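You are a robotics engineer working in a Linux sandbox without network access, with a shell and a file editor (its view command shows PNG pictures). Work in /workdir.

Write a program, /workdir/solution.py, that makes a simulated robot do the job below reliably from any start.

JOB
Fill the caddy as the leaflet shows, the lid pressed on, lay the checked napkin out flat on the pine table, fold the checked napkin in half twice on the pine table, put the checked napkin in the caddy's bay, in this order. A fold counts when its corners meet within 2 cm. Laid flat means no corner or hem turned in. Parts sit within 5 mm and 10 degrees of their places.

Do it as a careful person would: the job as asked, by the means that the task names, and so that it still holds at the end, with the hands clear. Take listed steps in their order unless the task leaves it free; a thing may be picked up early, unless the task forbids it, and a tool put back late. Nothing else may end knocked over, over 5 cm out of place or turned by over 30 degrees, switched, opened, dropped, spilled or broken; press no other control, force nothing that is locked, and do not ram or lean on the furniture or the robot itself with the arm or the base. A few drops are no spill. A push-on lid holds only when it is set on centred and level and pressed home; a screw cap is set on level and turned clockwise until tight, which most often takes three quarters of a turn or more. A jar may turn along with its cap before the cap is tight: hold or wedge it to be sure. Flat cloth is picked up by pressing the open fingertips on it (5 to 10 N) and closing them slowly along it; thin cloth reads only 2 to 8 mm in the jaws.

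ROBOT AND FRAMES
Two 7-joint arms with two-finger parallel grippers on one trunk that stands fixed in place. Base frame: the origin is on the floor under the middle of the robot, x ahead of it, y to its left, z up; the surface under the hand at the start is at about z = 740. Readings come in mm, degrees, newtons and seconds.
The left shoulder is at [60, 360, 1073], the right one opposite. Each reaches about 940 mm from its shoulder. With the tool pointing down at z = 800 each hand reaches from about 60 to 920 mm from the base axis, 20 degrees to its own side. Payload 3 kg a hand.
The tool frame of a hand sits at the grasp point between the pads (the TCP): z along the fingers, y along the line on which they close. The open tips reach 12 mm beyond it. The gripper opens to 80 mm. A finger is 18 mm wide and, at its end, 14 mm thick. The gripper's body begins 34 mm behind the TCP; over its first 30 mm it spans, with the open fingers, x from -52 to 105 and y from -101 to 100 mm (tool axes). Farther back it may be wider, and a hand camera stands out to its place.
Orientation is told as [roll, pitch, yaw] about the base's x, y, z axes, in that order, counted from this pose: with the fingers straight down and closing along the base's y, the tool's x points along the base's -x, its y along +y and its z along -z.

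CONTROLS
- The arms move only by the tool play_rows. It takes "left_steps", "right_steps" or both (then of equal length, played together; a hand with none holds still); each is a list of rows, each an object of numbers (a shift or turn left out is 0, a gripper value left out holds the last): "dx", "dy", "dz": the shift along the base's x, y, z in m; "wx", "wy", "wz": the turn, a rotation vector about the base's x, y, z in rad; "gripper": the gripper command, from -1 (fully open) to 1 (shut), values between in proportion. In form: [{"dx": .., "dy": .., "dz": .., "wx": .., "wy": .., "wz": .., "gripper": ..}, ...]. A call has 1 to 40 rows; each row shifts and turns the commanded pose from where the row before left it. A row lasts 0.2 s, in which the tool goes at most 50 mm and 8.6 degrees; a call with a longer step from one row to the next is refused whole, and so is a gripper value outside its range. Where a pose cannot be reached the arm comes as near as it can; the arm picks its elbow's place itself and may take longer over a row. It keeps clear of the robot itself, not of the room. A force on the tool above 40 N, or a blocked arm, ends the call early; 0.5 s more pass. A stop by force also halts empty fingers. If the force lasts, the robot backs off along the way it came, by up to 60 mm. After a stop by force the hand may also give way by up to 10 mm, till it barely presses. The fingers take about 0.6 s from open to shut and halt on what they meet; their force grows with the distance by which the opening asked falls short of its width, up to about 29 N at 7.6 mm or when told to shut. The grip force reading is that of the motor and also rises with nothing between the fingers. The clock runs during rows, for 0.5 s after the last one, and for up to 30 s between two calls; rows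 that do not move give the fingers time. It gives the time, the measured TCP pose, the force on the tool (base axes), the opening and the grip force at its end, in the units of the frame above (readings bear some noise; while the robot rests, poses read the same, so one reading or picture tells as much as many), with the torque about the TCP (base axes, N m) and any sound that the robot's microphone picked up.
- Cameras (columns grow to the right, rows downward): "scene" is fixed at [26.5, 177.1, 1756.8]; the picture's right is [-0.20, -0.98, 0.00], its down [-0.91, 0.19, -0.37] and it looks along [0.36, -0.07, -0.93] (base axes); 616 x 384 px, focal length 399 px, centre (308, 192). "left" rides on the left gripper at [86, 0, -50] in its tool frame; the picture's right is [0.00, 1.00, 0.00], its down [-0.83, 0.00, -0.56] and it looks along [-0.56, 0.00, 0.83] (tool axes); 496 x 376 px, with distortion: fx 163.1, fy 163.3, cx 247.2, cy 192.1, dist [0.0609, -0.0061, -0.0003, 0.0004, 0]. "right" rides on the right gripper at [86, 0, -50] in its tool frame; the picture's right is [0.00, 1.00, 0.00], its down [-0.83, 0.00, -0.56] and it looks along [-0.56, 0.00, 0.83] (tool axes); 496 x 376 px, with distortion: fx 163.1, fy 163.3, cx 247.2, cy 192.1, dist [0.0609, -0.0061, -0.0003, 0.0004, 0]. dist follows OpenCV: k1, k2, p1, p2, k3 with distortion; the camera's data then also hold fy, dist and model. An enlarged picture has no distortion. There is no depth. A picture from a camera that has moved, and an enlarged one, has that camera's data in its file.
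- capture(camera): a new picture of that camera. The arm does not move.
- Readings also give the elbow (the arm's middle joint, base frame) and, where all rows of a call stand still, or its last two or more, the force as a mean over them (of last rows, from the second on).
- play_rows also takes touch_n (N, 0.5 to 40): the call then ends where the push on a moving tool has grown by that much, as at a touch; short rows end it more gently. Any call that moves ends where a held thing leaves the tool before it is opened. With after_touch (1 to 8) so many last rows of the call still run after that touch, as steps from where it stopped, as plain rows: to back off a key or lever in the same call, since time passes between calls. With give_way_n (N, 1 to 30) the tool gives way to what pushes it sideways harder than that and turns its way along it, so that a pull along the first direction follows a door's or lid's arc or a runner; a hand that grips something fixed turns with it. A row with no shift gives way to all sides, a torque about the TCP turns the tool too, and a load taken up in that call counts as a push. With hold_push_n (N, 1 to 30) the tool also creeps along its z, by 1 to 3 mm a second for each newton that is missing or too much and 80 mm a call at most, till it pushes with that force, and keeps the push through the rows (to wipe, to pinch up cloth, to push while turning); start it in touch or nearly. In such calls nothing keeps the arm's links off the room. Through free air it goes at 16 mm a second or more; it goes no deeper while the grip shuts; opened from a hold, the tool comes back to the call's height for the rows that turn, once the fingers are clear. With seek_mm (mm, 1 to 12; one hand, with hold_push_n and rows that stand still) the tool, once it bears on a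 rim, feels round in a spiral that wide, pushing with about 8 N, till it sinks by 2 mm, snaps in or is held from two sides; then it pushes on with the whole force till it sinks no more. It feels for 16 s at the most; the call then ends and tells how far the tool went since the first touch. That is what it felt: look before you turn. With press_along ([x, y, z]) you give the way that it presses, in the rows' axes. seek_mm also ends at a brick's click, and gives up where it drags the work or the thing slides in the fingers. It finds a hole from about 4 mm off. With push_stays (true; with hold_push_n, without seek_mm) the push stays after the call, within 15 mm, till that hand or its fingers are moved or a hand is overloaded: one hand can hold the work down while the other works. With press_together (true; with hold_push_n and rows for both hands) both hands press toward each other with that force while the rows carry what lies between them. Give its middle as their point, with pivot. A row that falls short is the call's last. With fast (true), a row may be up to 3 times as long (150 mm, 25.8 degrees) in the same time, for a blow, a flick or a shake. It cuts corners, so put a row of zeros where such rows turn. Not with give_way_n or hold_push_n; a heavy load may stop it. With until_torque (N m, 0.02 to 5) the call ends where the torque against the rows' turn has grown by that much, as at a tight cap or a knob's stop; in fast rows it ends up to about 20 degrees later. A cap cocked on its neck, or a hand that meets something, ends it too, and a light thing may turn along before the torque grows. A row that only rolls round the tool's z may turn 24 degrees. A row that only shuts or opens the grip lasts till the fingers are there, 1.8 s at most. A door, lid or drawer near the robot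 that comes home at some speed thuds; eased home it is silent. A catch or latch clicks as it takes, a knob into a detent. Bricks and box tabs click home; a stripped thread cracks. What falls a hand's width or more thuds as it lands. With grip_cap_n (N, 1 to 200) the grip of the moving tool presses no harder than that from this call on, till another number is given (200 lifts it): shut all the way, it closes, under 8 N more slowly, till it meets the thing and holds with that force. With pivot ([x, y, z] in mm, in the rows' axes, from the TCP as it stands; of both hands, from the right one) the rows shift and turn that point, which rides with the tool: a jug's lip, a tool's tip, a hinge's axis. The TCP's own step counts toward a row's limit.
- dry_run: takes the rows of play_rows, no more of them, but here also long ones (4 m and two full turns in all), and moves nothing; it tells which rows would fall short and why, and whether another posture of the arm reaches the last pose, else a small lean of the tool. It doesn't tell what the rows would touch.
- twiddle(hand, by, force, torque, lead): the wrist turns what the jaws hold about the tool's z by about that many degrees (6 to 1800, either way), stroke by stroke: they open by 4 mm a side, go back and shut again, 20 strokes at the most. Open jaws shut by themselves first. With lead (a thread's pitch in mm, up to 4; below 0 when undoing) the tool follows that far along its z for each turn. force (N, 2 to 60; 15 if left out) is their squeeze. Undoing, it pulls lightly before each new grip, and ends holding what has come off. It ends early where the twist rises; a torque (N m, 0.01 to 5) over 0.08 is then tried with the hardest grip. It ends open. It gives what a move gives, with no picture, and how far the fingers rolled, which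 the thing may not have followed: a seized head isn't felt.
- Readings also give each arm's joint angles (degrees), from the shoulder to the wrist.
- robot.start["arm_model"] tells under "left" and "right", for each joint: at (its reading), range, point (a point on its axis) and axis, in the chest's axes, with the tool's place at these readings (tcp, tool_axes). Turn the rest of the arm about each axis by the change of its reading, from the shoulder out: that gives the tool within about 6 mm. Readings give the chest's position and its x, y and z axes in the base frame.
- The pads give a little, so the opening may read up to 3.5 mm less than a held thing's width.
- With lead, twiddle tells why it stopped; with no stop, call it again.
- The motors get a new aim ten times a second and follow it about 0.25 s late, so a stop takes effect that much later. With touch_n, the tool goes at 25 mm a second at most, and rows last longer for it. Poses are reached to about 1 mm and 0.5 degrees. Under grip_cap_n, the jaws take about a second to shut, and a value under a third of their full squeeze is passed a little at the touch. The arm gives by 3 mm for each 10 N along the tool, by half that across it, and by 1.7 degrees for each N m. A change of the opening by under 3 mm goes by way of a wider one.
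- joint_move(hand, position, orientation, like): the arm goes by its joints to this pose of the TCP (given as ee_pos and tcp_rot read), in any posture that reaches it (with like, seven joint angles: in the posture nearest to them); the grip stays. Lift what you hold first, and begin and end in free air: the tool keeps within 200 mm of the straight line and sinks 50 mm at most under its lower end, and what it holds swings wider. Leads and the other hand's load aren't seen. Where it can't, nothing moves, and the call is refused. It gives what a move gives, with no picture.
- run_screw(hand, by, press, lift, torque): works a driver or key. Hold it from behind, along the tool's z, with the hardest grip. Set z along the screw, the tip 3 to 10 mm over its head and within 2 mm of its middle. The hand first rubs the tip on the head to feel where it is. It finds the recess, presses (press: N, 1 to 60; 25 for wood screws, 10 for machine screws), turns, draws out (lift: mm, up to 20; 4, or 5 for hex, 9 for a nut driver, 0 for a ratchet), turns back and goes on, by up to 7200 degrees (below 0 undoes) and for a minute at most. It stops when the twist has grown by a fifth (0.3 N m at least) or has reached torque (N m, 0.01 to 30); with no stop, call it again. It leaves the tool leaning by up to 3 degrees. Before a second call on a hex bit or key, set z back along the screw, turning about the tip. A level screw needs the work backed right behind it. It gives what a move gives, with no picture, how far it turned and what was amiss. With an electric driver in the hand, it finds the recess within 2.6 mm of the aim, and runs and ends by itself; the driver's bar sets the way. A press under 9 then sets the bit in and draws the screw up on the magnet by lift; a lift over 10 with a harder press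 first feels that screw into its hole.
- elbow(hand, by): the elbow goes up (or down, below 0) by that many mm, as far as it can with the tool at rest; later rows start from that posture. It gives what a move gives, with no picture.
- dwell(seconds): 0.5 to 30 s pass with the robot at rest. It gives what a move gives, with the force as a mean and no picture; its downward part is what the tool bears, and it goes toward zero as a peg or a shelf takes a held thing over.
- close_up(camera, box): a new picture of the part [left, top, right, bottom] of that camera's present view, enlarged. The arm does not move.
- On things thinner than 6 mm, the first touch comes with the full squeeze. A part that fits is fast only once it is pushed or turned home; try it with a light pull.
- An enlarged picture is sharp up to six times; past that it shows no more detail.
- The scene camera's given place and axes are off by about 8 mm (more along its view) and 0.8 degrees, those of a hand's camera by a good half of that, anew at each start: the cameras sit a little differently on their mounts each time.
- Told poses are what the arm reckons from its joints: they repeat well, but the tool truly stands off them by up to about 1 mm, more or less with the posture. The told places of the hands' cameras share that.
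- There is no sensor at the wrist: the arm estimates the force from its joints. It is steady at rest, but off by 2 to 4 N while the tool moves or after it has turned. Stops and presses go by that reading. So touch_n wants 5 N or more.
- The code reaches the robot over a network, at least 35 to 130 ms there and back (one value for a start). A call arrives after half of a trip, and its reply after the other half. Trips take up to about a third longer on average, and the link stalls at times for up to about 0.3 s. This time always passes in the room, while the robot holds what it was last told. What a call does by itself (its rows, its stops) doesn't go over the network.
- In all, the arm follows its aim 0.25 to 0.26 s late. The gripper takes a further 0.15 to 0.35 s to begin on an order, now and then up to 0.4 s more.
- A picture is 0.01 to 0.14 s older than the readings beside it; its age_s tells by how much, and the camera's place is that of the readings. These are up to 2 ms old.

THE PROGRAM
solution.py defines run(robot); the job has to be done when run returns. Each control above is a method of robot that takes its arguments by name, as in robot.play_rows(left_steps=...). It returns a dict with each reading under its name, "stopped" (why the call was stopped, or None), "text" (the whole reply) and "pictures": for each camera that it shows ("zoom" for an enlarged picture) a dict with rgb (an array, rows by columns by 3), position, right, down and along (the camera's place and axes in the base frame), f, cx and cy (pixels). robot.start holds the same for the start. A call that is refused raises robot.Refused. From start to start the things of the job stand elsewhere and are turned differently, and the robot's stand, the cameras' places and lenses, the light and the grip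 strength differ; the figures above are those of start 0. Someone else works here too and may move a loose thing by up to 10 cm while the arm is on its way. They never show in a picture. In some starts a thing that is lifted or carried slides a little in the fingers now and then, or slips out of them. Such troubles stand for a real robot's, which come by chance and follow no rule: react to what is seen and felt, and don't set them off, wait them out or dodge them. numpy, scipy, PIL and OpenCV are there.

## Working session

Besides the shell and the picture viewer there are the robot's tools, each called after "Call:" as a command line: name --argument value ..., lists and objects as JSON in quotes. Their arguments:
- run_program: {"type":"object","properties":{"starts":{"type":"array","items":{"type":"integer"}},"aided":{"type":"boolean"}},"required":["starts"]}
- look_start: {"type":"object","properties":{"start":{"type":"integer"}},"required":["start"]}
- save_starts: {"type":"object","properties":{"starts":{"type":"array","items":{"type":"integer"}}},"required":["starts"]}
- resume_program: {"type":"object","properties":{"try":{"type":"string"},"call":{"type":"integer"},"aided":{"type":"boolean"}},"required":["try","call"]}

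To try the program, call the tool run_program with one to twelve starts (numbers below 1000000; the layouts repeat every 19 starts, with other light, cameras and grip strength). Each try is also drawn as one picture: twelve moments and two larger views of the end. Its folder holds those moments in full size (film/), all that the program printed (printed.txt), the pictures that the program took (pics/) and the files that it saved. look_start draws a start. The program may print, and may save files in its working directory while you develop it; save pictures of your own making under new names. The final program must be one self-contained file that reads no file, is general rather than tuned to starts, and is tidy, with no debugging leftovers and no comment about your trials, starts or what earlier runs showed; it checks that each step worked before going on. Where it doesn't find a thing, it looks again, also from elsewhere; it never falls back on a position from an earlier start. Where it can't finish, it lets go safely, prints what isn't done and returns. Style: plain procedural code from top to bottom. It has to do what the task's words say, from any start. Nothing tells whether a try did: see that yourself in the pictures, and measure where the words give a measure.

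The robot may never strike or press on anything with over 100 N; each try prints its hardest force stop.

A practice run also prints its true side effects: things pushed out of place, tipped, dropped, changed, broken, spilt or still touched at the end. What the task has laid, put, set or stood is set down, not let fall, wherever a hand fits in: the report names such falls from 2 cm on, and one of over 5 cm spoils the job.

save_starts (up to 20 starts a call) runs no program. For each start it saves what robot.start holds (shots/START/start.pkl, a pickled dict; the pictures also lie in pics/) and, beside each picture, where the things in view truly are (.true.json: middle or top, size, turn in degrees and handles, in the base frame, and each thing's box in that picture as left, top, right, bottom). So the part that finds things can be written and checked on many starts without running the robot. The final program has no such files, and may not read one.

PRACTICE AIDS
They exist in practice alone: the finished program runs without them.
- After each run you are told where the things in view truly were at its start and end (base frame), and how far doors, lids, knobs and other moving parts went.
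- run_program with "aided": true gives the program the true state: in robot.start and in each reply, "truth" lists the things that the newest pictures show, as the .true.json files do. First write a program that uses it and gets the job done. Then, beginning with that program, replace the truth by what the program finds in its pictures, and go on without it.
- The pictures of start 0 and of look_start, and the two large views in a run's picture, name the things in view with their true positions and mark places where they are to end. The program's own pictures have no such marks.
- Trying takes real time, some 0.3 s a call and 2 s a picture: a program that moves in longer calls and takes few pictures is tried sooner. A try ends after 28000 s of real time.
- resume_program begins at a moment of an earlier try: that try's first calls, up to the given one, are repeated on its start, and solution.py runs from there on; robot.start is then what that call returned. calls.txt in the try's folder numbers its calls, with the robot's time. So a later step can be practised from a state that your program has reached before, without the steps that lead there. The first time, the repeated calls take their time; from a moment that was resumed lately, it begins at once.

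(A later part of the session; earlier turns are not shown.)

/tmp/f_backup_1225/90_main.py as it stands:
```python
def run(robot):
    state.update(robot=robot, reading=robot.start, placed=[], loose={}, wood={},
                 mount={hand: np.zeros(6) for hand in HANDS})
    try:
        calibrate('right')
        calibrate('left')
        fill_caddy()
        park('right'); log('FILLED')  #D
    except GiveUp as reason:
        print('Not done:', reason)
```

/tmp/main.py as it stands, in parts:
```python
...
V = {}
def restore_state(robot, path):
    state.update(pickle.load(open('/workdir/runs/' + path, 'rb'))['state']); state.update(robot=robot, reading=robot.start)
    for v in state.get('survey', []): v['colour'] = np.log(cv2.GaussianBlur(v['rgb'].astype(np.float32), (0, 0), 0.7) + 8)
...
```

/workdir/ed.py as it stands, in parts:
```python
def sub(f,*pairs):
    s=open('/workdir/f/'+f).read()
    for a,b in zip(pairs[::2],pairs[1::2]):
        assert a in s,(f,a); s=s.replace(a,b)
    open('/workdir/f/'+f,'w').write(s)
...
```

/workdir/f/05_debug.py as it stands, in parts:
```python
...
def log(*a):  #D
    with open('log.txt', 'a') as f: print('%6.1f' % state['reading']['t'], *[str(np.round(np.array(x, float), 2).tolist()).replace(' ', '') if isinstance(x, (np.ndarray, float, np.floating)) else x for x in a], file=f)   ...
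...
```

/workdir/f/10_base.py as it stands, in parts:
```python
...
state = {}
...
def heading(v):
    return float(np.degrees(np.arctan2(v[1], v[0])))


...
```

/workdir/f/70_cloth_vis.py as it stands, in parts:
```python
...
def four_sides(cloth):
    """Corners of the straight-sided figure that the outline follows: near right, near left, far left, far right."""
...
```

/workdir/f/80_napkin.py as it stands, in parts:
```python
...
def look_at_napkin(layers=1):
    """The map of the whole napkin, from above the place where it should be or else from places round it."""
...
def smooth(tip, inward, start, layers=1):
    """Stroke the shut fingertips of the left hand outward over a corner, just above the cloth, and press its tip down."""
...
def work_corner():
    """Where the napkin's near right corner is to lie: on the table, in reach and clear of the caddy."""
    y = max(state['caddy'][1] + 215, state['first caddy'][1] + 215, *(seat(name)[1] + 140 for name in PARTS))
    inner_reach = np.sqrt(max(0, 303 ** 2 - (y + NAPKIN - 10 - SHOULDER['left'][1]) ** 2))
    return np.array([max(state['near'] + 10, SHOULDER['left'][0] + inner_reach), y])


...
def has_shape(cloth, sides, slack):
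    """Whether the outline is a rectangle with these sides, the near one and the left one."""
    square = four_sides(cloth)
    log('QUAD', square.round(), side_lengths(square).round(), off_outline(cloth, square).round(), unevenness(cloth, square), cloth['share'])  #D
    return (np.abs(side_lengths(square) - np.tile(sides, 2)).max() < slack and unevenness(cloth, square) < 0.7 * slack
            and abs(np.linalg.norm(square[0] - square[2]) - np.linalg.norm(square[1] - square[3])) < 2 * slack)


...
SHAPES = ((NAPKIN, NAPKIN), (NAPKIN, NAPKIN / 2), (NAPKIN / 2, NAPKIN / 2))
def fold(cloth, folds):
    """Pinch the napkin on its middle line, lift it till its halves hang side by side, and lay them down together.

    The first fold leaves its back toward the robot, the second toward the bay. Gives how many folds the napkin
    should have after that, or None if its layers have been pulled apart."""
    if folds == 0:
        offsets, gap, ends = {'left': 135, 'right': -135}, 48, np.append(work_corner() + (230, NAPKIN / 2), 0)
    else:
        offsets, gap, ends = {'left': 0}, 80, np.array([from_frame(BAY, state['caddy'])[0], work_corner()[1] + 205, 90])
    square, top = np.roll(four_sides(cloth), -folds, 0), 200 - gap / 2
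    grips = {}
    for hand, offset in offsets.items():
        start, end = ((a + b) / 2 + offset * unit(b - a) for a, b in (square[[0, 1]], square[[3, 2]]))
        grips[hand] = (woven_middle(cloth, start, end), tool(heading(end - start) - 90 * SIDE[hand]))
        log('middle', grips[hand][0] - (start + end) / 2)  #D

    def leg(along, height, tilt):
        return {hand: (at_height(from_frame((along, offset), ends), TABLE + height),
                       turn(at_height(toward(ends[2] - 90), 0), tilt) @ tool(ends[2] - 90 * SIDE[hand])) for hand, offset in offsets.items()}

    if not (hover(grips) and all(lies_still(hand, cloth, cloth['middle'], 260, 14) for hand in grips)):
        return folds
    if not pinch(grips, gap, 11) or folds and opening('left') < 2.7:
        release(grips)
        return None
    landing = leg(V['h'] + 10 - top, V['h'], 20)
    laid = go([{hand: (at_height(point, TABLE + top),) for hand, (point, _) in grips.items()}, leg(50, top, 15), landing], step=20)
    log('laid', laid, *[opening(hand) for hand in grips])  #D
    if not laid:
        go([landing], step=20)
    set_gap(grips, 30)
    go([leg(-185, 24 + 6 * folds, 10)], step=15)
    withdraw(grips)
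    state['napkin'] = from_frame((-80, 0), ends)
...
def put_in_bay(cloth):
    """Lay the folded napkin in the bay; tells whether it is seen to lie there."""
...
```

```bash
cd /workdir && cat f/70_cloth_vis.py f/85_begin.py f/90_main.py; cat rs.py x6.py
```

```text
# ---------------------------------------------------------------- finding the napkin

NAPKIN = 320.0
CHECK = NAPKIN / 14
CLOTH_TOP = TABLE + 1.5


def disc(radius):
    return cv2.getStructuringElement(cv2.MORPH_ELLIPSE, (2 * radius + 1, 2 * radius + 1))


def napkin_map(view, middle, half, raised=0.0, in_bay=False):
    """The napkin as seen from above, in cells of 1 mm, or None: its mask, its outline and how red it is."""
    low = np.round(middle[:2]) - half
    grid = floor_grid(low, low + 2 * half, 1.0)
    pixels = project(view, at_height(grid, CLOTH_TOP + raised))
    colour, seen = sample(view, pixels)
    for z in (TABLE + 30,) if in_bay else (TABLE, TABLE + 30, TABLE + 70):
        local = to_frame(on_plane(view, pixels, z), state['caddy'])
        if in_bay:
            seen &= np.abs(local - BAY).max(-1) < 125
        else:
            seen &= (np.abs(local) - CADDY_HALF).max(-1) > 2 if z < TABLE + 50 else np.abs(local - WELLS['chili'][:2]).max(-1) > 22
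    red, yellow = tints(colour)
    checks = cv2.morphologyEx((seen & (red - yellow > 0.45)).astype(np.uint8), cv2.MORPH_OPEN, disc(1))
    around = seen & (cv2.dilate(checks, disc(22)) == 0) & (cv2.dilate(checks, disc(50)) > 0)
    within = (cv2.morphologyEx(checks, cv2.MORPH_CLOSE, disc(10)) > 0) & (cv2.dilate(checks, disc(2)) == 0)
    if within.sum() < 300 or around.sum() < 300:
        return None
    pale = yellow < (np.median(yellow[around]) + np.median(yellow[within])) / 2
    mask = seen & (pale | (red - yellow > 0.3)) & (cv2.dilate(checks, disc(24)) > 0)
    mask = cv2.morphologyEx(cv2.morphologyEx(mask.astype(np.uint8), cv2.MORPH_CLOSE, disc(1)), cv2.MORPH_OPEN, disc(2))
    outline = max(cv2.findContours(mask, cv2.RETR_EXTERNAL, cv2.CHAIN_APPROX_NONE)[0], key=cv2.contourArea)
    mask = cv2.drawContours(np.zeros_like(mask), [outline], -1, 1, -1)
    free = cv2.erode(seen.astype(np.uint8), disc(3), borderValue=0)[outline[:, 0, 1], outline[:, 0, 0]] > 0
    return {'low': low, 'mask': mask.astype(np.float32), 'outline': outline[:, 0, ::-1] + low, 'free': free, 'redness': red,
            'middle': grid[mask > 0].mean(0), 'share': cv2.contourArea(outline) / NAPKIN ** 2}


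def map_values(cloth, layer, points):
    cells = (points - cloth['low'])[..., ::-1].astype(np.float32)
    return cv2.remap(cloth[layer], cells.reshape(len(cells), -1, 2), None, cv2.INTER_LINEAR).reshape(points.shape[:-1])


def corner_scores(cloth, frames):
    """How much each frame (x, y, turn of the diagonal, skew, two stretches) looks like a true corner, from 0 to 1.

    A true corner has two straight hems, and checks that begin at them. Also tells whether they begin with a red
    stripe, going along the clockwise hem and along the other."""
    ways = [frames[:, 4 + k, None] * toward(frames[:, 2] + side * (45 + frames[:, 3])).T for k, side in enumerate((-1, 1))]

    def values(layer, spots):
        return map_values(cloth, layer, frames[:, None, :2] + spots[:, :1] * ways[0][:, None] + spots[:, 1:] * ways[1][:, None])

    squares = floor_grid((0, 0), (4, 4), 1).reshape(-1, 2)
    squares = np.repeat(squares[squares.sum(1) < 5], 4, 0)
    redness = values('redness', (squares + np.resize([[0.25, 0.25], [0.25, 0.75], [0.75, 0.25], [0.75, 0.75]], squares.shape)) * CHECK / 2)
    redness = (redness - redness.mean(1, keepdims=True)) / (redness.std(1, keepdims=True) + 0.02)
    stripes = np.array([[0, 0], [0, 1], [1, 0], [1, 1]])
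    dyed = ((squares + stripes[:, None]) % 2).sum(-1)
    pattern = np.array([0.0, 0.2, 1.0])[dyed]
    pattern = (pattern - pattern.mean(1, keepdims=True)) / pattern.std(1, keepdims=True)
    match = redness @ pattern.T / len(squares)
    along = np.arange(3.0, 40.0, 3.0)
    hem = lambda off: np.concatenate([np.c_[along, 0 * along + off], np.c_[0 * along + off, along]])
    edges = (values('mask', hem(2.5)) - values('mask', hem(-2.5))).reshape(len(frames), 2, -1).mean(2)
    return np.maximum(match.max(1), 0) * np.sqrt(np.maximum(edges, 0).prod(1)), stripes[match.argmax(1)]


def fit_corner(cloth, tip, inward):
    random = np.random.default_rng(1)
    mean, spread = np.array([*tip, inward, 0, 1, 1]), np.array([4, 4, 8, 4, 0.05, 0.05])
    for _ in range(9):
        frames = mean + spread * random.normal(size=(250, 6))
        scores, _ = corner_scores(cloth, frames)
        scores -= 0.0005 * frames[:, 3] ** 2 + 2 * ((frames[:, 4:] - 1) ** 2).sum(1)
        best = frames[np.argsort(-scores)[:20]]
        mean, spread = best.mean(0), 0.3 * spread + 0.8 * best.std(0)
    score, dyed = corner_scores(cloth, mean[None])
    return {'tip': mean[:2], 'inward': mean[2], 'score': score[0], 'dyed': dyed[0], 'frame': mean}


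def outline_corners(cloth):
    """The outline's sharp bends, each fitted as a corner, the truest first."""
    points, arm = cloth['outline'].astype(float), 22
    ahead, behind = np.roll(points, -arm, 0) - points, np.roll(points, arm, 0) - points
    ahead, behind = (way / np.maximum(np.linalg.norm(way, axis=1, keepdims=True), 1) for way in (ahead, behind))
    inward = ahead + behind
    sharp = (ahead * behind).sum(1) - 2 * (map_values(cloth, 'mask', (points + 6 * inward)[:, None])[:, 0] < 0.5)
    corners = []
    while sharp.max() > -0.72 and len(corners) < 12:
        best = np.argmax(sharp)
        corners.append(fit_corner(cloth, points[best] - 2 * unit(inward[best]), heading(inward[best])))
        sharp[np.linalg.norm(points - points[best], axis=1) < 22] = -2
    return sorted(corners, key=lambda corner: -corner['score'])


def four_sides(cloth):
    """Corners of the straight-sided figure that the outline follows: near right, near left, far left, far right."""
    points = cloth['outline'].astype(np.float32)
    centre, _, angle = cv2.minAreaRect(points)
    local = (points - centre) @ np.array([toward(wrap(angle, 90)), toward(wrap(angle, 90) + 90)]).T
    local /= np.abs(local).max(0)
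    lines = []
    for axis, sign in ((1, -1), (0, -1), (1, 1), (0, 1)):
        side = points[sign * local[:, axis] > 1.15 * np.abs(local[:, 1 - axis])]
        dx, dy, x, y = cv2.fitLine(side if len(side) > 1 else points, cv2.DIST_L1, 0, 0.01, 0.01).ravel()
        lines.append([-dy, dx, dx * y - dy * x])
    lines = np.array(lines, float)
    return np.array([np.linalg.lstsq(lines[[k, k - 3], :2], lines[[k, k - 3], 2], rcond=None)[0] for k in range(4)])


def side_lengths(corners):
    """Near, left, far and right."""
    return np.linalg.norm(corners - np.roll(corners, -1, 0), axis=1)


def off_outline(cloth, points):
    """How far each of these points is from the cloth's outline."""
    return np.linalg.norm(np.asarray(points)[:, None] - cloth['outline'], axis=-1).min(1)


def unevenness(cloth, corners):
    """How far the outline strays from the straight sides between these corners."""
    return off_outline(cloth, np.linspace(corners, np.roll(corners, -1, 0), 30).reshape(-1, 2)).max()


def woven_middle(cloth, start, end):
    """The point halfway between two opposite hems as counted in checks, so that a wrinkle does not shift it."""
    length, way = np.linalg.norm(end - start), unit(end - start)
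    across = np.linspace(-0.5, 0.5, 12)[:, None] * CHECK * toward(heading(way) + 90)

    def wave(origin, first):
        """How far the stripes here begin with a red one at the origin: the real part; their shift: the angle."""
        along = CHECK * np.arange(first, first + 2, 0.05)
        redness = map_values(cloth, 'redness', (start + (origin + along[:, None]) * way)[:, None] + across).mean(1)
        return -1j * ((redness - redness.mean()) * np.exp(2j * np.pi * along / CHECK)).sum()

    shift = np.angle(wave(length / 2, -1) * np.sign((wave(0, 0.15) + wave(length, -2.15)).real)) / (2 * np.pi) * CHECK
    slack = abs(NAPKIN - length) / 2 + 2
    return start + (length / 2 + np.clip(shift, -slack, slack)) * way


def begin(robot):
    lenses = {hand: robot.start['pictures'][hand] for hand in HANDS}
    state.update(robot=robot, reading=robot.start, placed=[], loose={}, wood={}, mount={hand: np.zeros(6) for hand in HANDS},
                 lens={hand: (lens['f'], np.array([lens['cx'], lens['cy']])) for hand, lens in lenses.items()})


def run(robot):
    begin(robot)
    try:
        calibrate('right')
        calibrate('left')
        state['first caddy'] = state['caddy']
        fill_caddy()
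        log('FILLED', state['near'], work_corner())  #D
        state['napkin'] = work_corner() + 150
        state['near'] = min(state['near'], look_at_napkin()['outline'][:, 0].min())
        for _ in range(3):
            cloth = lay_flat()
            log('FLAT')  #D
            cloth = fold_twice(cloth)
            if cloth and put_in_bay(cloth):
                break
        else:
            raise GiveUp('the napkin is not folded and in the bay')
        log('DONE')  #D
    except GiveUp as reason:
        print('Not done:', reason)
        log('GIVEUP', reason)  #D
    for hand in HANDS:
        park(hand)
import pickle, os
V = {}
def restore_state(robot, path):
    state.update(pickle.load(open('/workdir/runs/' + path, 'rb'))['state']); state.update(robot=robot, reading=robot.start)
    for v in state.get('survey', []): v['colour'] = np.log(cv2.GaussianBlur(v['rgb'].astype(np.float32), (0, 0), 0.7) + 8)
def variant():
    for k in range(100):
        try: os.close(os.open('/workdir/cnt/%d' % k, os.O_CREAT | os.O_EXCL)); return k
        except FileExistsError: pass
def report(tag, middle):
    cloth = look_at_napkin(middle)
    q = four_sides(cloth); log('QUAD', tag, q.round(), side_lengths(q).round(), off_outline(cloth, q).round(), unevenness(cloth, q), cloth['share'])
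    return cloth
def bay_look():
    bay = from_frame(BAY, state['caddy'])
    travel('left', *viewpoint('left', at_height(bay, TABLE), bearing('left', bay), 300, 10), 80)
    view = close_view('left', at_height(bay, TABLE), 140); keep('bay', views=[view], middle=bay); cloth_log('bay')
def run(robot):
    try: experiment(robot)
    except Exception:
        import traceback; log('CRASH', traceback.format_exc()); print('CRASH', traceback.format_exc()[-200:])
def experiment(robot):
    restore_state(robot, '020_start58/k11_look.pkl')
    V.update(h=[50, 75][variant()])
    log('FILLED', V); state['napkin'] = work_corner() + 160
    cloth = look_at_napkin(); log('FLAT')
    for k in (0, 1):
        log(fold(cloth, k)); cloth = look_at_napkin(2 + 2 * k); has_shape(cloth, SHAPES[k + 1], 17)
    q = four_sides(cloth); smooth(q[2], heading(q.mean(0) - q[2]), 35, 4); cloth = look_at_napkin(4)
    if V['h'] == 50: log(put_in_bay(cloth))
```

```bash
cd /workdir && cat f/40_caddy_vis.py f/50_parts_vis.py; cat f/05_debug.py cl.sh lg.sh
```

```text
# ---------------------------------------------------------------- finding the caddy

# In the caddy's own axes: the first runs from the wells to the bay, the second along the row of wells.
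CADDY_HALF = np.array([147.0, 111.0])
WELL_TOP = TABLE + 22
BAY = np.array([36.0, 0.0])
WELLS = {'salt': (-111.0, -79.0, 17.2), 'pepper': (-111.0, -28.0, 17.2), 'chili': (-111.0, 23.0, 17.2),
         'pot': (-111.0, 76.0, 22.2)}


def from_frame(points, frame):
    """From the axes of something that lies at frame = (x, y, turn) to the base frame."""
    return frame[:2] + np.asarray(points, float) @ np.array([toward(frame[2]), toward(frame[2] + 90)])


def to_frame(points, frame):
    return (np.asarray(points, float)[..., :2] - frame[:2]) @ np.array([toward(frame[2]), toward(frame[2] + 90)]).T


def well_block_outline(wells):
    """Points on the top edges of the block of wells and on the rims of these wells, with their normals."""
    outline = [((-CADDY_HALF[0], t), (-1, 0)) for t in range(-104, 105, 5)]
    outline += [((t, side * CADDY_HALF[1]), (0, side)) for side in (-1, 1) for t in range(-142, -84, 4)]
    outline += [(WELLS[name][:2] + WELLS[name][2] * toward(angle), toward(angle))
                for name in wells for angle in range(0, 360, 12)]
    return np.array(outline, float).transpose(1, 0, 2)


def spot_caddy(view, wells, near=None):
    """The caddy's rough place (x, y, turn) by its red-brown wood and these empty wells, and how well they match."""
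    cell = 4.0
    middle = np.array([550.0, camera_pose(view)[0][1]]) if near is None else near[:2]
    half = 550 if near is None else 300
    grid = floor_grid(middle - half, middle + half, cell)
    colour, inside = sample(view, project(view, at_height(grid, WELL_TOP)))
    red, yellow = tints(colour)
    brown = red - yellow - np.percentile((red - yellow)[inside], 30)
    brown = np.where(inside, np.clip(brown / 0.1 - 1.8, -1, 1) * (brown < 0.7), 0).astype(np.float32)
    light = colour[..., 0]
    dark = np.where(inside, np.clip((cv2.blur(light, (15, 15)) - light) / 0.25, -1, 1), 0).astype(np.float32)
    patch = floor_grid((-192, -192), (193, 193), cell)
    best = (None, -1.0)
    for angle in np.arange(0, 360, 3) if near is None else near[2] + np.arange(-30, 31, 2):
        local = to_frame(patch, np.array([0.0, 0.0, angle]))
        edge = (np.abs(local) - CADDY_HALF).max(-1)
        shapes = [(brown, edge, 14, 1 / 4)]
        shapes += [(dark, np.linalg.norm(local - WELLS[name][:2], axis=-1) - WELLS[name][2], 8, 1 / 16) for name in wells]
        score = 0
        for image, outside, band, weight in shapes:
            inner, outer = outside < 0, (outside > 0) & (outside < band)
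            template = (inner / inner.sum() - outer / outer.sum()).astype(np.float32)
            score = score + weight * cv2.filter2D(image, -1, template, borderType=cv2.BORDER_CONSTANT)
        cell_at = np.unravel_index(np.argmax(score), score.shape)
        if score[cell_at] > best[1]:
            best = (np.append(grid[cell_at], angle), score[cell_at])
    return best


def fit_caddy(views, guesses, wells=tuple(WELLS), calibrate=False):
    """Refine the caddy's place on its edges, from a guess for each view; with calibrate, the cameras' mounts too.

    Also gives the least share of the outline that any view shows where it should be."""
    points, normals = well_block_outline(wells)
    hands = sorted({view['hand'] for view in views}) if calibrate else []

    def misfits(x, found):
        mounts = dict(state['mount'], **dict(zip(hands, x[3:].reshape(-1, 6))))
        seen = [to_frame(on_plane(view, pixels, WELL_TOP, mounts[view['hand']]), x) for view, (pixels, _) in zip(views, found)]
        return [((there - points) * normals).sum(1)[clear] for there, (_, clear) in zip(seen, found)]

    def cost(x, found):
        return np.concatenate(misfits(x, found) + [(x[3:].reshape(-1, 6) / [4, 4, 4, 0.4, 0.4, 0.4]).ravel()])

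    x = np.concatenate([guesses[0]] + [state['mount'][hand] for hand in hands])
    for reach in (7, 5, 3, 2):
        found = []
        for view, guess in zip(views, guesses):
            pixels, step = find_edges(view, at_height(from_frame(points, guess), WELL_TOP),
                                      at_height(from_frame(normals, guess) - guess[:2], 0.0), reach, (1.0, 1.5, 1.5))
            found.append((pixels, step > 0.08))
        if min(clear.sum() for _, clear in found) < 20:
            return x[:3], 0.0
        x = least_squares(cost, x, args=(found,), loss='soft_l1' if reach > 5 else 'cauchy', f_scale=reach / 4, max_nfev=20).x
        state['mount'].update(zip(hands, x[3:].reshape(-1, 6)))
        guesses = [x[:3]] * len(views)
    return x[:3], min(np.sum(np.abs(misfit) < 1.0) for misfit in misfits(x, found)) / len(points)


def wood_colour(views, caddy):
    """The table's colour, from a strip round the caddy."""
    strip = floor_grid(-CADDY_HALF - 45, CADDY_HALF + 45, 6.0).reshape(1, -1, 2)
    strip = at_height(from_frame(strip[:, (np.abs(strip[0]) - CADDY_HALF).max(1) > 15], caddy), TABLE)
    colour = np.concatenate([values[inside] for values, inside in (sample(view, project(view, strip)) for view in views)])
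    red, yellow = np.median(tints(colour), 1)
    return np.median(colour[:, 1]) + np.array([red, 0, -yellow])


# ---------------------------------------------------------------- finding the parts

# A part's pose is the middle of its base and its axis. Its shape is a cylinder (radius, lower end, upper end), its
# whole height, and a ring that shows on top (radius, height): the cap's dome, the butter, the knob.
SHAKERS = ('salt', 'pepper', 'chili')
CYLINDER = dict.fromkeys(SHAKERS, (15.9, 2.0, 61.0)) | {'pot': (21.0, 1.5, 41.7), 'lid': (24.4, 0.8, 11.0)}
HEIGHT = dict.fromkeys(SHAKERS, 64.0) | {'pot': 42.0, 'lid': 27.0}
RING = dict.fromkeys(SHAKERS, (15.9, 60.5)) | {'pot': (18.0, 41.0), 'lid': (8.0, 25.0)}
BOARD = 12.0


def dot(a, b):
    return (a * b).sum(-1, keepdims=True)


def part_outline(name, base, axis, eye, sunk=0.0):
    """For each pose, as the eye sees it: the outline and the top ring with their ways outward, and the flank."""
    radius, low, high = CYLINDER[name]
    low = max(low, sunk)
    base, axis = base[:, None], axis[:, None]
    rise = dot(eye - base, axis)
    near = eye - base - rise * axis
    away = np.sqrt(dot(near, near)) + 1e-6
    near = near / away
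    side = np.cross(axis, near)
    graze = np.arccos(np.minimum(radius / away, 1))
    share = np.linspace(-0.95, 0.95, 20)[:, None]

    def spoke(angle):
        return np.cos(angle) * near + np.sin(angle) * side

    points, outward = [], []
    for height, sign in ((low, -1), (high, 1)):
        arc = spoke(np.where(sign * (rise - height) > 0, np.pi + share * (np.pi - graze), share * graze))
        points += [base + height * axis + radius * arc,
                   base + (low + (share + 1) / 2 * (high - low)) * axis + radius * spoke(sign * graze)]
        outward += [arc + sign * axis, spoke(sign * graze + 0 * share)]
    points.append(base + RING[name][1] * axis + RING[name][0] * spoke(np.pi * share))
    outward.append(spoke(np.pi * share) - np.cos(np.pi * share) * axis)
    flank = base + radius * spoke(0.6 * graze * share) + (low + np.resize([0.15, 0.35, 0.55], (20, 1)) * (high - low)) * axis
    return np.stack(points, 1), np.stack(outward, 1), flank


def part_likeness(name, view, colour):
    like = likeness(colour, view['hand'])
    if name in SHAKERS:
        return np.maximum(like['grey'], like['red']) if name == 'chili' else like['grey']
    return np.maximum(like['yellow'], np.maximum(0.6 * like['pale'], 0.8 * like['glare']))


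def part_scores(views, name, base, axis, margin, sunk=0.0):
    """How well each pose of the part agrees with the views, from 0 to 1: its edges, its top and its flank's colour."""
    shape, seen, colour, weight = np.zeros((4, len(base)))
    for view in views:
        eye = camera_pose(view)[0]
        points, outward, flank = part_outline(name, base, axis, eye, sunk)
        pixels = project(view, points)
        inner, inside = sample(view, project(view, points - margin * outward))
        if not inside.any():
            continue
        outer, _ = sample(view, project(view, points + margin * outward))
        length = np.linalg.norm(np.gradient(pixels, axis=2), axis=-1) + 1e-6
        length[:, :4] *= 0.65 / length[:, :4].sum((1, 2), keepdims=True)
        length[:, 4] *= 0.35 / length[:, 4].sum(1, keepdims=True)
        length *= inside
        share = length.sum((1, 2))
        difference = np.stack([(inner - outer).mean(-1), *(2 * tint for tint in tints(inner - outer))], -1)
        step = np.tanh(np.linalg.norm(difference, axis=-1) / 0.35)
        contrast = part_likeness(name, view, inner) - part_likeness(name, view, outer)
        crown = (base + RING[name][1] * axis)[:, None]
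        crown = crown + (points[:, 4] - crown) * np.resize([0.3, 0.75, 0.55], (20, 1)) + axis[:, None]
        top = likeness(sample(view, project(view, crown))[0], view['hand'])
        body = sample(view, project(view, flank))[0]
        like = likeness(body, view['hand'])
        if name in SHAKERS:
            contrast[:, 4] = part_likeness('salt', view, inner[:, 4]) - part_likeness('salt', view, outer[:, 4])
            beside = sample(view, project(view, points[:, :4] + 8 * outward[:, :4]))[0]
            light = ramp(body[..., 1].mean(1) - np.median(beside[..., 1], (1, 2)), -0.6, -0.2)
            red = like['red'].mean(1)
            top = top['grey'].mean(1) ** 2
            own = red if name == 'chili' else (1 - red) ** 3 * (light if name == 'salt' else 1 - light)
        else:
            contrast[:, 4] = step[:, 4]
            top = np.maximum(top['pale' if name == 'pot' else 'yellow'], 0.9 * top['glare']).mean(1)
            own = part_likeness(name, view, body).mean(1)
        aslant = share ** 4 * ramp(dot(eye - base, axis)[:, 0] / np.linalg.norm(eye - base, axis=1), 0.97, 0.88)
        shape += (length * (0.55 * step + 0.45 * contrast)).sum((1, 2)) * (0.4 + 0.6 * top)
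        seen, colour, weight = seen + share, colour + aslant * own, weight + aslant
    lowest = base[:, 2] + np.minimum(0, HEIGHT[name] * axis[:, 2]) - CYLINDER[name][0] * np.linalg.norm(axis[:, :2], axis=1)
    possible = ramp(lowest - views[0].get('floor', TABLE), -35, -3)
    return possible * shape / np.maximum(seen, min(len(views), 1.5)) * (0.4 + 0.6 * (colour + 0.07) / (weight + 0.1))


def fit_pose(views, name, base, axis, spread, lean, finest, sunk=0.0):
    """The best pose near the given one, by a search that narrows round its best tries; and its score."""
    random = np.random.default_rng(1)
    mean, scatter = np.zeros(6), np.diag(np.append(spread * np.ones(3), np.radians(lean) * np.ones(3)) ** 2)
    for margin in np.geomspace(max(0.7 * np.max(spread), finest), finest, 11):
        tries = random.multivariate_normal(mean, scatter, 110)
        axes = axis + np.cross(tries[:, 3:], axis)
        axes /= np.sqrt(dot(axes, axes))
        bases = base + CYLINDER[name][2] * 0.7 * (axis - axes) + tries[:, :3]
        best = np.argsort(-part_scores(views, name, bases, axes, margin, sunk))[:15]
        scatter = 0.35 * scatter + 0.65 * (tries[best] - mean).T @ (tries[best] - mean) / len(best)
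        mean = tries[best].mean(0)
    base, axis = bases[best].mean(0), unit(axes[best].mean(0))
    return base, axis, part_scores(views, name, base[None], axis[None], max(finest, 1.5), sunk)[0]


def fit_part(views, name, base, axis, spread, finest):
    """Like fit_pose, but a part counts as upright unless a leaning pose fits clearly better."""
    free = fit_pose(views, name, base, axis, spread, 2 * spread, finest)
    if min(axis[2], free[1][2]) < 0.7:
        return free
    level = fit_pose(views, name, base + 0.7 * CYLINDER[name][2] * (axis - UP), UP, spread, 0.0, finest)
    return free if free[1][2] < np.cos(np.radians(9)) and free[2] > level[2] + 0.02 else level


def part_candidates(views, name, grid):
    """The likeliest few poses of the part on this map, standing or lying, with their scores."""
    radius, _, high = CYLINDER[name]

    def peaks(z, kinds, count):
        layers = [sample(view, project(view, at_height(grid, z))) for view in views]
        likes = [(likeness(colour, view['hand']), inside) for view, (colour, inside) in zip(views, layers)]
        spots = []
        for kind in kinds:
            like = sum(like[kind] * inside for like, inside in likes) / np.maximum(sum(inside for _, inside in likes), 1)
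            solid = cv2.blur(like, (5, 5) if name in SHAKERS else (9, 9)) ** 2 - 0.6 * cv2.blur(like, (19, 19))
            best = (solid == cv2.dilate(solid, np.ones((3, 3)))) & (solid > 0.08)
            spots.append(grid[best][np.argsort(-solid[best])[:count // len(kinds)]])
        return (np.concatenate(spots)[:, None] + floor_grid((-4, -4), (5, 5), 4.0).reshape(-1, 2)).reshape(-1, 2)

    tops = {'pot': ('pale', 'yellow'), 'lid': ('yellow',)}.get(name, ('grey',))
    seeds = [(at_height(peaks(z + high, tops, 20), z), UP) for z in TABLE + np.array([0, BOARD, 2 * BOARD])]
    if name != 'lid':
        flanks = {'pot': ('yellow',), 'chili': ('red', 'grey')}.get(name, ('grey',))
        spots = at_height(peaks(TABLE + radius + 4, flanks, 16), TABLE + radius + 4)
        seeds += [(spots[::2] - along * high * axis, axis) for along in (0.35, 0.7)
                  for axis in at_height(toward(np.arange(0, 360, 30)).T, 0.0)]
    bases = np.concatenate([base for base, _ in seeds])
    axes = np.concatenate([np.broadcast_to(axis, base.shape) for base, axis in seeds])
    scores = part_scores(views, name, bases, axes, 4.0) * (0.8 + 0.2 * axes[:, 2]) if len(bases) else np.zeros(1)
    fits = []
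    while len(fits) < 4 and scores.max() > max([0.15] + [0.55 * fit[2] for fit in fits]):
        best = np.argmax(scores)
        fits.append(fit_part(views, name, bases[best], axes[best], 5.0, 1.5))
        scores[(np.linalg.norm(bases - bases[best], axis=1) < 30) & (axes @ axes[best] > 0.5)] = 0
    return fits


def middle_of(name, base, axis):
    return base + axis * HEIGHT[name] / 2


def spot_parts(views, names, around, taken):
    """Poses of the named parts, each place going to the part that fits it best."""
    grid = floor_grid((225, around[1] - 480), around[:2] + [280, 480], 4.0)
    fits = [(score, name, base, axis) for name in names for base, axis, score in part_candidates(views, name, grid)]
    found, taken = {}, list(taken)
    for score, name, base, axis in sorted(fits, key=lambda fit: -fit[0]):
        middle = middle_of(name, base, axis)
        log('   cand', name, base, axis, score)  #D
        if score > 0.3 and name not in found and all(np.linalg.norm((middle - place)[:2]) > 26 for place in taken):
            found[name] = (base, axis)
            taken.append(middle)
    return found


import time  #D
def log(*a):  #D
    with open('log.txt', 'a') as f: print('%6.1f' % state['reading']['t'], *[str(np.round(np.array(x, float), 2).tolist()).replace(' ', '') if isinstance(x, (np.ndarray, float, np.floating)) else x for x in a], file=f)  #D
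def note(control, reply):  #D
    state['n'] = state.get('n', 0) + 1  #D
    if 'truth' in reply: state.setdefault('truth', {}).update({t['name']: t for t in reply['truth']})  #D
    if control == 'dry_run':  #D
        if any('fall short' in k for k in reply): log('   dry', reply['text'][:200].replace('\n', ' '))  #D
    elif 'left_ee_pos' in reply and control != 'close_up':  #D
        extra = {k: v for k, v in reply.items() if not k.startswith(('left_', 'right_', 'chest')) and 'joints allow' not in k and k not in ('t', 'text', 'pictures', 'truth', 'stopped')}  #D
        s = ' '.join('%s%s%s F%s g%s' % (h[0].upper(), reply[h + '_ee_pos'], reply[h + '_tcp_rot'], reply[h + '_contact_force'], '%s j%d,%d,%d' % (reply[h + '_finger_gap'], *reply[h + '_joint angles'][:3])) for h in ('left', 'right') if np.abs(np.subtract(state.get('was' + h, 0), reply[h + '_ee_pos'] + [reply[h + '_finger_gap']])).max() > 0.9)  #D
        for h in ('left', 'right'): state['was' + h] = reply[h + '_ee_pos'] + [reply[h + '_finger_gap']]  #D
        log('   #%d' % state['n'], s.replace(', ', ','), (reply['stopped'] or '').split(';')[0].replace('stopped in ', '').replace('the force on the tool', 'force')[:90], extra or '', *[l for l in reply['text'].split('\n') if l.startswith('heard')])  #D
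def keep(tag, **data):  #D
    import pickle; state['kept'] = state.get('kept', 0) + 1  #D
    def slim(x): return {k: slim(v) for k, v in x.items() if k != 'colour'} if isinstance(x, dict) else [slim(v) for v in x] if isinstance(x, list) else x  #D
    pickle.dump(slim(dict(data, state={k: v for k, v in state.items() if k not in ('robot', 'reading')})), open('k%02d_%s.pkl' % (state['kept'], tag), 'wb'))  #D
def cloth_log(tag):  #D
    n = state.get('truth', {}).get('checked napkin', {})  #D
    log('TRUE', tag, str(np.array(n.get('own_corners', [])).astype(int).tolist()).replace(', ', ','), n.get('lies_open'), n.get('top_z'))  #D
#!/bin/bash
# cl.sh run : cloth log without plain moves
sed -n '/FILLED/,$p' runs/$1/log.txt | grep -v "  dry" | awk -v all=${ALL:-0} '!/ #[0-9]+ /|| all==1 || /row [0-9]|reach/' | sed 's/ \+/ /g; s/\.0\b//g; s/{.stops so far[^}]*}//; s/\([0-9][0-9]\)\.[0-9]\+\([],]\)/\1\2/g' | cut -c1-${W:-190}
#!/bin/bash
# lg.sh run from to : compact log
awk -v a=${2:-0} -v b=${3:-99999} '$1+0>=a && $1+0<=b' runs/$1/log.txt | grep -v "  cand\|  dry" | sed 's/ \+/ /g; s/\.0\b//g' | cut -c1-${W:-170}
```

```bash
cd /workdir && cat f/60_fill.py
```

```text
# ---------------------------------------------------------------- filling the caddy

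PARTS = (*SHAKERS, 'pot', 'lid')
WELL_FLOOR = TABLE + 6
LID_OVERLAP = 8.0
GRIP_HEIGHT = dict.fromkeys(SHAKERS, 50.0) | {'pot': 37.0, 'lid': 27.0}
GRIP_WIDTH = dict.fromkeys(SHAKERS, 32.0) | {'pot': 42.0, 'lid': 15.0}


def wells_middle():
    return at_height(from_frame([WELLS['pot'][0], 0.0], state['caddy']), WELL_TOP)


def free_wells():
    return tuple(name for name in WELLS if name not in state['placed'])


def seat(name):
    """Where the part's base belongs."""
    if name == 'lid':
        return seat('pot') + (HEIGHT['pot'] - LID_OVERLAP) * UP
    return at_height(from_frame(WELLS[name][:2], state['caddy']), WELL_FLOOR)


def known_parts():
    return state['loose'] | {name: (seat(name), UP) for name in state['placed']}


def find_caddy(hand):
    """Look for the caddy from above, from one place after another."""
    for eye in ((460, -110, 1100), (460, 130, 1100), (460, -330, 1100), (640, -110, 1110)):
        turned = tool(0 if hand == 'right' else -40, 20 if eye[0] < 600 else 0)
        go(way_to(hand, eye - turned @ CAMERA_ON_TOOL, turned))
        caddy, match = spot_caddy(wide_view(hand), free_wells())
        log('spot caddy', caddy, match)  #D
        if match > 0.38:
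            state['caddy'] = caddy
            return
    raise GiveUp('the caddy was not found')


def calibrate(hand):
    """See the wells from three sides, and fit both the caddy's place and how the camera sits on its mount."""
    make_room_for(hand)
    sides = {'right': ((-55, 330, 22), (10, 170, 12), (95, 220, 25)), 'left': ((-45, 330, 32), (5, 220, 35), (55, 260, 40))}
    for attempt in range(3):
        if attempt or 'caddy' not in state:
            find_caddy(hand)
        middle, views = wells_middle(), []
        for swing, distance, slant in sides[hand]:
            go(way_to(hand, *viewpoint(hand, middle, bearing(hand, middle) + swing, distance, slant), 80))
            views.append(close_view(hand, middle, 125))
        guesses = [spot_caddy(view, free_wells(), state['caddy'])[0] for view in views]
        caddy, share = fit_caddy(views, guesses, free_wells(), calibrate=True)
        log('calibrated', hand, caddy, share, state['mount'][hand])  #D
        keep('cal', views=views)  #D
        if share > 0.4:
            state['caddy'], state['wood'][hand] = caddy, wood_colour(views, caddy)
            return
        state['mount'][hand] = np.zeros(6)
    raise GiveUp(f'the {hand} camera could not be set right on the caddy')


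def confirm_caddy(hand, guess):
    """Refine the caddy's place from where the hand is; tells whether it is about there."""
    view = close_view(hand, at_height(from_frame([WELLS['pot'][0], 0.0], guess), WELL_TOP), 130)
    caddy, share = fit_caddy([view], [guess], free_wells())
    log('confirm', caddy - state['caddy'], share)  #D
    keep('re', views=[view])  #D
    if share > 0.3:
        state['caddy'] = caddy
    return share > 0.3


def refind_caddy(hand):
    """Look at the caddy from above, and find it anew if it has been moved."""
    for swing in (0, 40, -40):
        middle = (at_height(state['caddy'], WELL_TOP) + wells_middle()) / 2
        go(way_to(hand, *viewpoint(hand, middle, bearing(hand, middle) + swing, 330, 22), clear=TABLE + 160))
        if confirm_caddy(hand, state['caddy']) or confirm_caddy(hand, spot_caddy(wide_view(hand), free_wells(), state['caddy'])[0]):
            return
    raise GiveUp('the caddy was not found again')


def survey(thorough, shun):
    """Find the parts that are not yet in the caddy, from a row of places, or two rows if thorough."""
    hand, views = 'right', []
    make_room_for(hand)
    if thorough:
        refind_caddy(hand)
    middle = state['caddy'][:2]
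    for reach_out, pitch in ((60, 5), (-160, 15))[not thorough:]:
        for side in sorted((-190, 0, 190), key=lambda side: side * (middle[1] - position(hand)[1])):
            eye = np.array([max(middle[0] + reach_out, 340), middle[1] + side, 1080])
            go(way_to(hand, eye - tool(0, pitch) @ CAMERA_ON_TOOL, tool(0, pitch), 80))
            views += [as_view(call('close_up', camera=hand, box=box)['pictures']['zoom'], hand)
                      for box in ([0, 20, 290, 240], [206, 20, 496, 240])]
    keep('survey', views=views)  #D
    state['survey'] = views
    state['loose'] = spot_parts(views, [name for name in PARTS if name not in state['placed']], middle,
                                [seat(name) for name in state['placed']] + shun)
    for name, pose in state['loose'].items(): log('survey', name, *pose)  #D


def is_part(views, name, base, axis, least, sunk=0.0):
    """Whether the views show this part at this pose, rather than nothing or another shaker."""
    scores = {other: part_scores(views, other, base[None], axis[None], 2.0, sunk)[0]
              for other in (SHAKERS if name in SHAKERS else [name])}
    log('   is', name, np.array(list(scores.values())))  #D
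    return scores[name] > max(least, max(scores.values()) - 0.1) and base[2] > TABLE - 5


def inspect(hand, name, base, axis):
    """Look at a part closely from two sides; gives the views and the part's pose."""
    middle, views = middle_of(name, base, axis), []
    facing, now = bearing(hand, middle), heading(orientation(hand)[:, 1]) - 90
    for swing in sorted((-40, 40), key=lambda swing: abs(wrap(facing + swing - now))):
        go(way_to(hand, *viewpoint(hand, middle, facing + swing, 215, 33), 80))
        views.append(close_view(hand, middle, 62))
    fits = part_candidates(views, name, floor_grid(middle[:2] - 48, middle[:2] + 49, 4.0))
    base, axis, _ = max(fits + [fit_part(views, name, base, axis, 5.0, 1.5)],
                        key=lambda fit: fit[2] - 0.003 * np.linalg.norm(middle_of(name, *fit[:2]) - middle))
    base, axis, _ = fit_part(views, name, base, axis, 2.5, 0.6)
    log('inspect', name, base, axis, _)  #D
    keep('insp', views=views, name=name, base=base, axis=axis)  #D
    return views, base, axis


def hand_points(gap):
    """Points on the fingers, and points under the gripper's body, in the tool's axes."""
    fingers = [(x, side * (gap / 2 + out * (14 + (12 - z) / 4)), z)
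               for x in (-9, 0, 9) for side in (-1, 1) for out in (0, 0.5, 1) for z in (12, 0, -12, -24)]
    body = [(x, y, z) for x in np.linspace(-52, 105, 12) for y in np.linspace(-101, 101, 15) for z in (-34, -64)]
    return np.array(fingers), np.array(body)


def clearance(points, ignore=()):
    """The least distance from these points to the table, the caddy and the parts."""
    local = to_frame(points, state['caddy'])
    wall = np.abs((np.abs(local - BAY) - 107.5).max(1)) - 3.5
    block = np.maximum((np.abs(local) - CADDY_HALF).max(1), local[:, 0] + 75)
    gaps = [points[:, 2] - TABLE, np.maximum(wall, points[:, 2] - TABLE - 30), np.maximum(block, points[:, 2] - WELL_TOP)]
    for name, (base, axis) in known_parts().items():
        if name not in ignore:
            rise = (points - base) @ axis
            away = np.linalg.norm(points - base - rise[:, None] * axis, axis=1)
            gaps.append(np.maximum(away - CYLINDER[name][0], np.abs(rise - HEIGHT[name] / 2) - HEIGHT[name] / 2))
    return np.min(gaps)


def cloth_under(points):
    """The share of these places that the survey shows covered by the napkin's red checks."""
    layers = [(view, *sample(view, project(view, at_height(points, TABLE + 20)[None]))) for view in state['survey']]
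    return min((likeness(colour, view['hand'])['red'].mean() for view, colour, inside in layers if inside.all()), default=0.0)


def grip_point(name, base, axis, turned):
    """Where the tool takes the part; one that lies is taken a little above its axis."""
    return base + GRIP_HEIGHT[name] * axis - turned[:, 2] * (4 if axis[2] < 0.6 else 0)


def holds_for(hand, name, base, axis, lean=None):
    """Clear ways to hold the part at this pose, the easiest first: (cost, place, orientation).

    The lean is the angle between the tool and the part's axis, about the line on which the fingers close;
    it is given for a part that is already held."""
    leans = [lean] if lean is not None else (75, 70, 80) if axis[2] < 0.6 else (0, 10, -10, 20, -20)
    along_axis = Rotation.align_vectors([axis], [UP])[0].as_matrix()
    fingers, body = hand_points(GRIP_WIDTH[name] + (22 if lean is None else 10))
    holds = []
    for angle in leans:
        for yaw in range(0, 360, 5 if axis[2] < 0.6 else 10):
            turned = along_axis @ tool(yaw, angle)
            place = grip_point(name, base, axis, turned)
            spots = place + np.concatenate([fingers, body]) @ turned.T
            room = clearance(spots, {name})
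            if room > 1 and turned[2, 2] < -0.15:
                ease = abs(wrap(heading(turned[:, 1]) - 90 - bearing(hand, place)))
                holds.append((2 * reach_strain(hand, place, turned) + 1.5 * abs(angle - leans[0]) + 0.1 * ease
                              + 4 * max(0, 12 - room) + 60 * cloth_under(spots[:len(fingers)]), place, turned))
    return sorted((hold for hold in holds if hold[0] < 200), key=lambda hold: hold[0])


def reachable_hold(hand, holds):
    for cost, place, turned in holds[:40]:
        if in_reach(way_to(hand, place + 70 * UP, turned) + [{hand: (place - 4 * UP,)}]):
            log('   hold', hand, cost, turned[:, 2])  #D
            return turned
    return None


def hands_for(name):
    """The hands that have a clear hold on the part: the right one first, unless the left has it clearly easier."""
    holds = {hand: holds_for(hand, name, *state['loose'][name]) for hand in HANDS}
    return sorted((hand for hand in HANDS if holds[hand]), key=lambda hand: holds[hand][0][0] + 20 * (hand == 'left'))


def grips(hand, name):
    return abs(opening(hand) - GRIP_WIDTH[name] + 0.5) < 4


def pick_part(hand, name):
    """Take the part from where it was seen; tells whether the hand holds it."""
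    make_room_for(hand)
    views, base, axis = inspect(hand, name, *state['loose'].pop(name))
    turned = reachable_hold(hand, holds_for(hand, name, base, axis)) if is_part(views, name, base, axis, 0.45) else None
    if turned is None:
        return False
    gap, back = GRIP_WIDTH[name] + 22, -turned[:, 2]
    if not travel(hand, grip_point(name, base, axis, turned) + 48 * back, turned, 80):
        return False
    views.append(close_view(hand, middle_of(name, base, axis), 50))
    keep('fin', views=views, name=name, base=base, axis=axis)  #D
    log('   still', part_scores(views[-1:], name, base[None], axis[None], 2.5)[0])  #D
    if part_scores(views[-1:], name, base[None], axis[None], 2.5)[0] < 0.35:
        return False
    base, axis, _ = fit_pose(views, name, base, axis, 1.5, 0.0 if axis[2] > 0.9999 else 2.0, 0.6)
    log('final', name, base, axis, _)  #D
    state['near'] = min(state['near'], middle_of(name, base, axis)[0])
    place = grip_point(name, base, axis, turned)
    go([{hand: (None, None, gap)}, {hand: (place + 28 * back, turned)}], step=12)
    move(hand, place, turned, touch_n=8)
    if np.linalg.norm(position(hand) - place) < 6:
        set_gap([hand], 0)
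        if grips(hand, name):
            state['held'] = ((base - position(hand)) @ orientation(hand) * [1, 0, 1], unit(axis @ orientation(hand) * [1, 0, 1]))
            return True
        set_gap([hand], gap)
    move(hand, position(hand) + 60 * back, step=20)
    return False


def check_grip(hand, name):
    """See whether the held part has slid in the fingers, and if so note where it is now."""
    place, turned = position(hand), orientation(hand)
    base, axis = state['held']
    view = close_view(hand, place + turned @ middle_of(name, base, axis), 55)
    view.update(told=((view['told'][0] - place) @ turned, view['told'][1] @ turned), floor=-np.inf)
    before = part_scores([view], name, base[None], axis[None], 1.5)[0]
    base, axis, score = fit_pose([view], name, base, axis, np.array([2.0, 0.3, 5.0]), np.array([0.0, 4.0, 0.0]), 0.8)
    log('grip', name, before, score, base - state['held'][0], axis - state['held'][1])  #D
    keep('held', views=[view], name=name)  #D
    if score > before + 0.08 and np.linalg.norm(base - state['held'][0]) > 4:
        state['held'] = (base, axis)


def carry_height(name, start, end):
    """How high the held part's base must be to pass over all that lies between two places."""
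    way = np.linspace(start[:2], end[:2], 30)
    tops = [base[2] + HEIGHT[other] for other, (base, _) in known_parts().items()
            if np.linalg.norm(way - base[:2], axis=1).min() < 65]
    return max(tops + [TABLE + 30]) + 12


def carry(hand, name, target):
    """Bring the held part, upright, over the target; gives the tool's orientation there, or None."""
    lean = np.degrees(np.arctan2(state['held'][1][0], -state['held'][1][2]))
    turned = reachable_hold(hand, holds_for(hand, name, target, UP, lean)) if grips(hand, name) else None
    if turned is None:
        return None
    slant = max(abs(lean), np.degrees(np.arccos(min(1.0, -orientation(hand)[2, 2]))))
    height = carry_height(name, position(hand), target) + GRIP_HEIGHT[name] + 1.2 * max(0, slant - 15)
    arrived = (move(hand, at_height(position(hand), max(height, position(hand)[2])), step=20)
               and go(way_to(hand, at_height(target - turned @ state['held'][0], height), turned, clear=height), step=30))
    return turned if arrived and grips(hand, name) else None


def lower_part(hand, name, target, turned, depth):
    """Lower the held part onto the target, which lies this deep in its hole; tells whether it got there."""
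    place = target - turned @ state['held'][0]
    move(hand, place + (depth + 14) * UP, turned, step=20)
    move(hand, place + (depth + 13) * UP, turned)
    move(hand, place - 8 * UP, turned, touch_n=7)
    if depth and grips(hand, name) and position(hand)[2] > place[2] + 3.5 and 'snap' not in state['reading']['text']:
        call('play_rows', **{hand + '_steps': [row()] * 5}, press_along=[0, 0, -1], seek_mm=4, hold_push_n=25 if name == 'lid' else 10)
    log('lowered', name, position(hand) - place)  #D
    if grips(hand, name) and position(hand)[2] < place[2] + (6 if depth > LID_OVERLAP else 14):
        return True
    move(hand, position(hand) + 30 * UP, step=15)
    return False


def let_go(hand, name):
    set_gap([hand], GRIP_WIDTH[name] + 10)
    clear = position(hand) - 45 * orientation(hand)[:, 2]
    go([{hand: (clear,)}, {hand: (clear + 25 * UP, None, 80)}], step=20)


def seat_part(hand, name):
    """Carry the held part to its seat, set it in and let go; tells whether that was done."""
    for _ in range(3):
        turned = carry(hand, name, seat(name))
        if turned is None:
            return False
        if not confirm_caddy(hand, state['caddy']):
            refind_caddy(hand)
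            continue
        if name != 'lid':
            check_grip(hand, name)
        if lower_part(hand, name, seat(name), turned, LID_OVERLAP if name == 'lid' else WELL_TOP - WELL_FLOOR):
            let_go(hand, name)
            return True
    return False


def stand_aside(hand, name):
    """Stand the held part in the bay or beside the caddy, from where it can be taken afresh."""
    spots = [at_height(from_frame(BAY + (10, side), state['caddy']), WELL_FLOOR) for side in (0, 60, -60)]
    spots += [at_height(state['caddy'][:2] + way, TABLE) for way in ((0, -220), (200, 0))]
    for spot in spots:
        if all(np.linalg.norm((base - spot)[:2]) > 55 for base, _ in known_parts().values()):
            turned = carry(hand, name, spot)
            if turned is not None and lower_part(hand, name, spot, turned, 0):
                state['loose'][name] = (spot, UP)
                return let_go(hand, name)
    if grips(hand, name):
        raise GiveUp(f'no place was found for the {name}')


def press_lid(hand):
    """Press on the knob with shut fingers; tells whether the lid then stands as low as when it is home."""
    home = seat('lid') + (HEIGHT['lid'] + 12) * UP
    turned = reachable_hold(hand, holds_for(hand, 'lid', seat('lid'), UP))
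    if turned is None or not go([{hand: (home + 30 * UP, turned, 0)}, {hand: (home + 18 * UP,)}], step=20):
        return False
    if not move(hand, home - 6 * UP, touch_n=6) or state['reading']['stopped']:
        call('play_rows', **{hand + '_steps': [row()] * 8}, press_along=[0, 0, -1], hold_push_n=25)
    height = position(hand)[2] - home[2]
    log('lid height', height)  #D
    go([{hand: (home + 40 * UP,)}, {hand: (home + 70 * UP, None, 80)}], step=20)
    return abs(height) < 3.5


def sits_right(hand, name):
    """Whether the part is seen upright in its well, from where the hand is or else from two sides."""
    sunk = WELL_TOP - WELL_FLOOR
    return (is_part([close_view(hand, seat(name) + 0.7 * HEIGHT[name] * UP, 50)], name, seat(name), UP, 0.45, sunk)
            or is_part(inspect(hand, name, seat(name), UP)[0], name, seat(name), UP, 0.4, sunk))


def clear_round(name):
    """Move the nearest other loose part out of the gripper's way."""
    others = [other for other in state['loose'] if other != name and hands_for(other)]
    if others:
        other = min(others, key=lambda other: np.linalg.norm(state['loose'][other][0] - grip_point(name, *state['loose'][name], FINGERS_DOWN)))
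        hand = hands_for(other)[0]
        if pick_part(hand, other):
            stand_aside(hand, other)


def fill_caddy():
    state['near'] = state['caddy'][0] - 190
    for name in PARTS:
        shun = []
        for attempt in range(8):
            if name not in state['loose']:
                survey(attempt > 1, shun if attempt % 2 == 0 else [])
            last_seen = middle_of(name, *state['loose'].setdefault(name, (seat(name), UP)))
            hands = hands_for(name)
            if not hands:
                clear_round(name)
                continue
            hand = hands[attempt // 3 % len(hands)]
            if not pick_part(hand, name):
                shun = [last_seen]
            elif not seat_part(hand, name):
                stand_aside(hand, name)
            elif press_lid(hand) if name == 'lid' else sits_right(hand, name):
                state['placed'].append(name)
                break
        else:
            raise GiveUp(f'the {name} is not in its place in the caddy')
```

```bash
cd /workdir && python3 - <<'E'
from ed import *
sub('80_napkin.py', "np.roll(four_sides(cloth), -folds, 0)", "np.roll(four_sides(cloth), folds, 0)",
    "landing = leg(V['h'] + 10 - top, V['h'], 20)", "landing = leg(85 - top, 75, 20)")
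E
cat > x7.py <<'E'
def experiment(robot):
    restore_state(robot, '020_start58/k11_look.pkl')
    log('FILLED', V); state['napkin'] = work_corner() + 160
    cloth = look_at_napkin(); log('FLAT')
    for k in (0, 1):
        log(fold(cloth, k)); cloth = look_at_napkin(2 + 2 * k); has_shape(cloth, SHAPES[k + 1], 17)
    q = four_sides(cloth); smooth(q[2], heading(q.mean(0) - q[2]), 35, 4); cloth = look_at_napkin(4)
    log(put_in_bay(cloth))
E
rm -f cnt/*; cat rs.py x7.py > /tmp/main.py; ./mk.sh /tmp/main.py
```

```text
1584 solution.py
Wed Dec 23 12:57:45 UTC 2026
```

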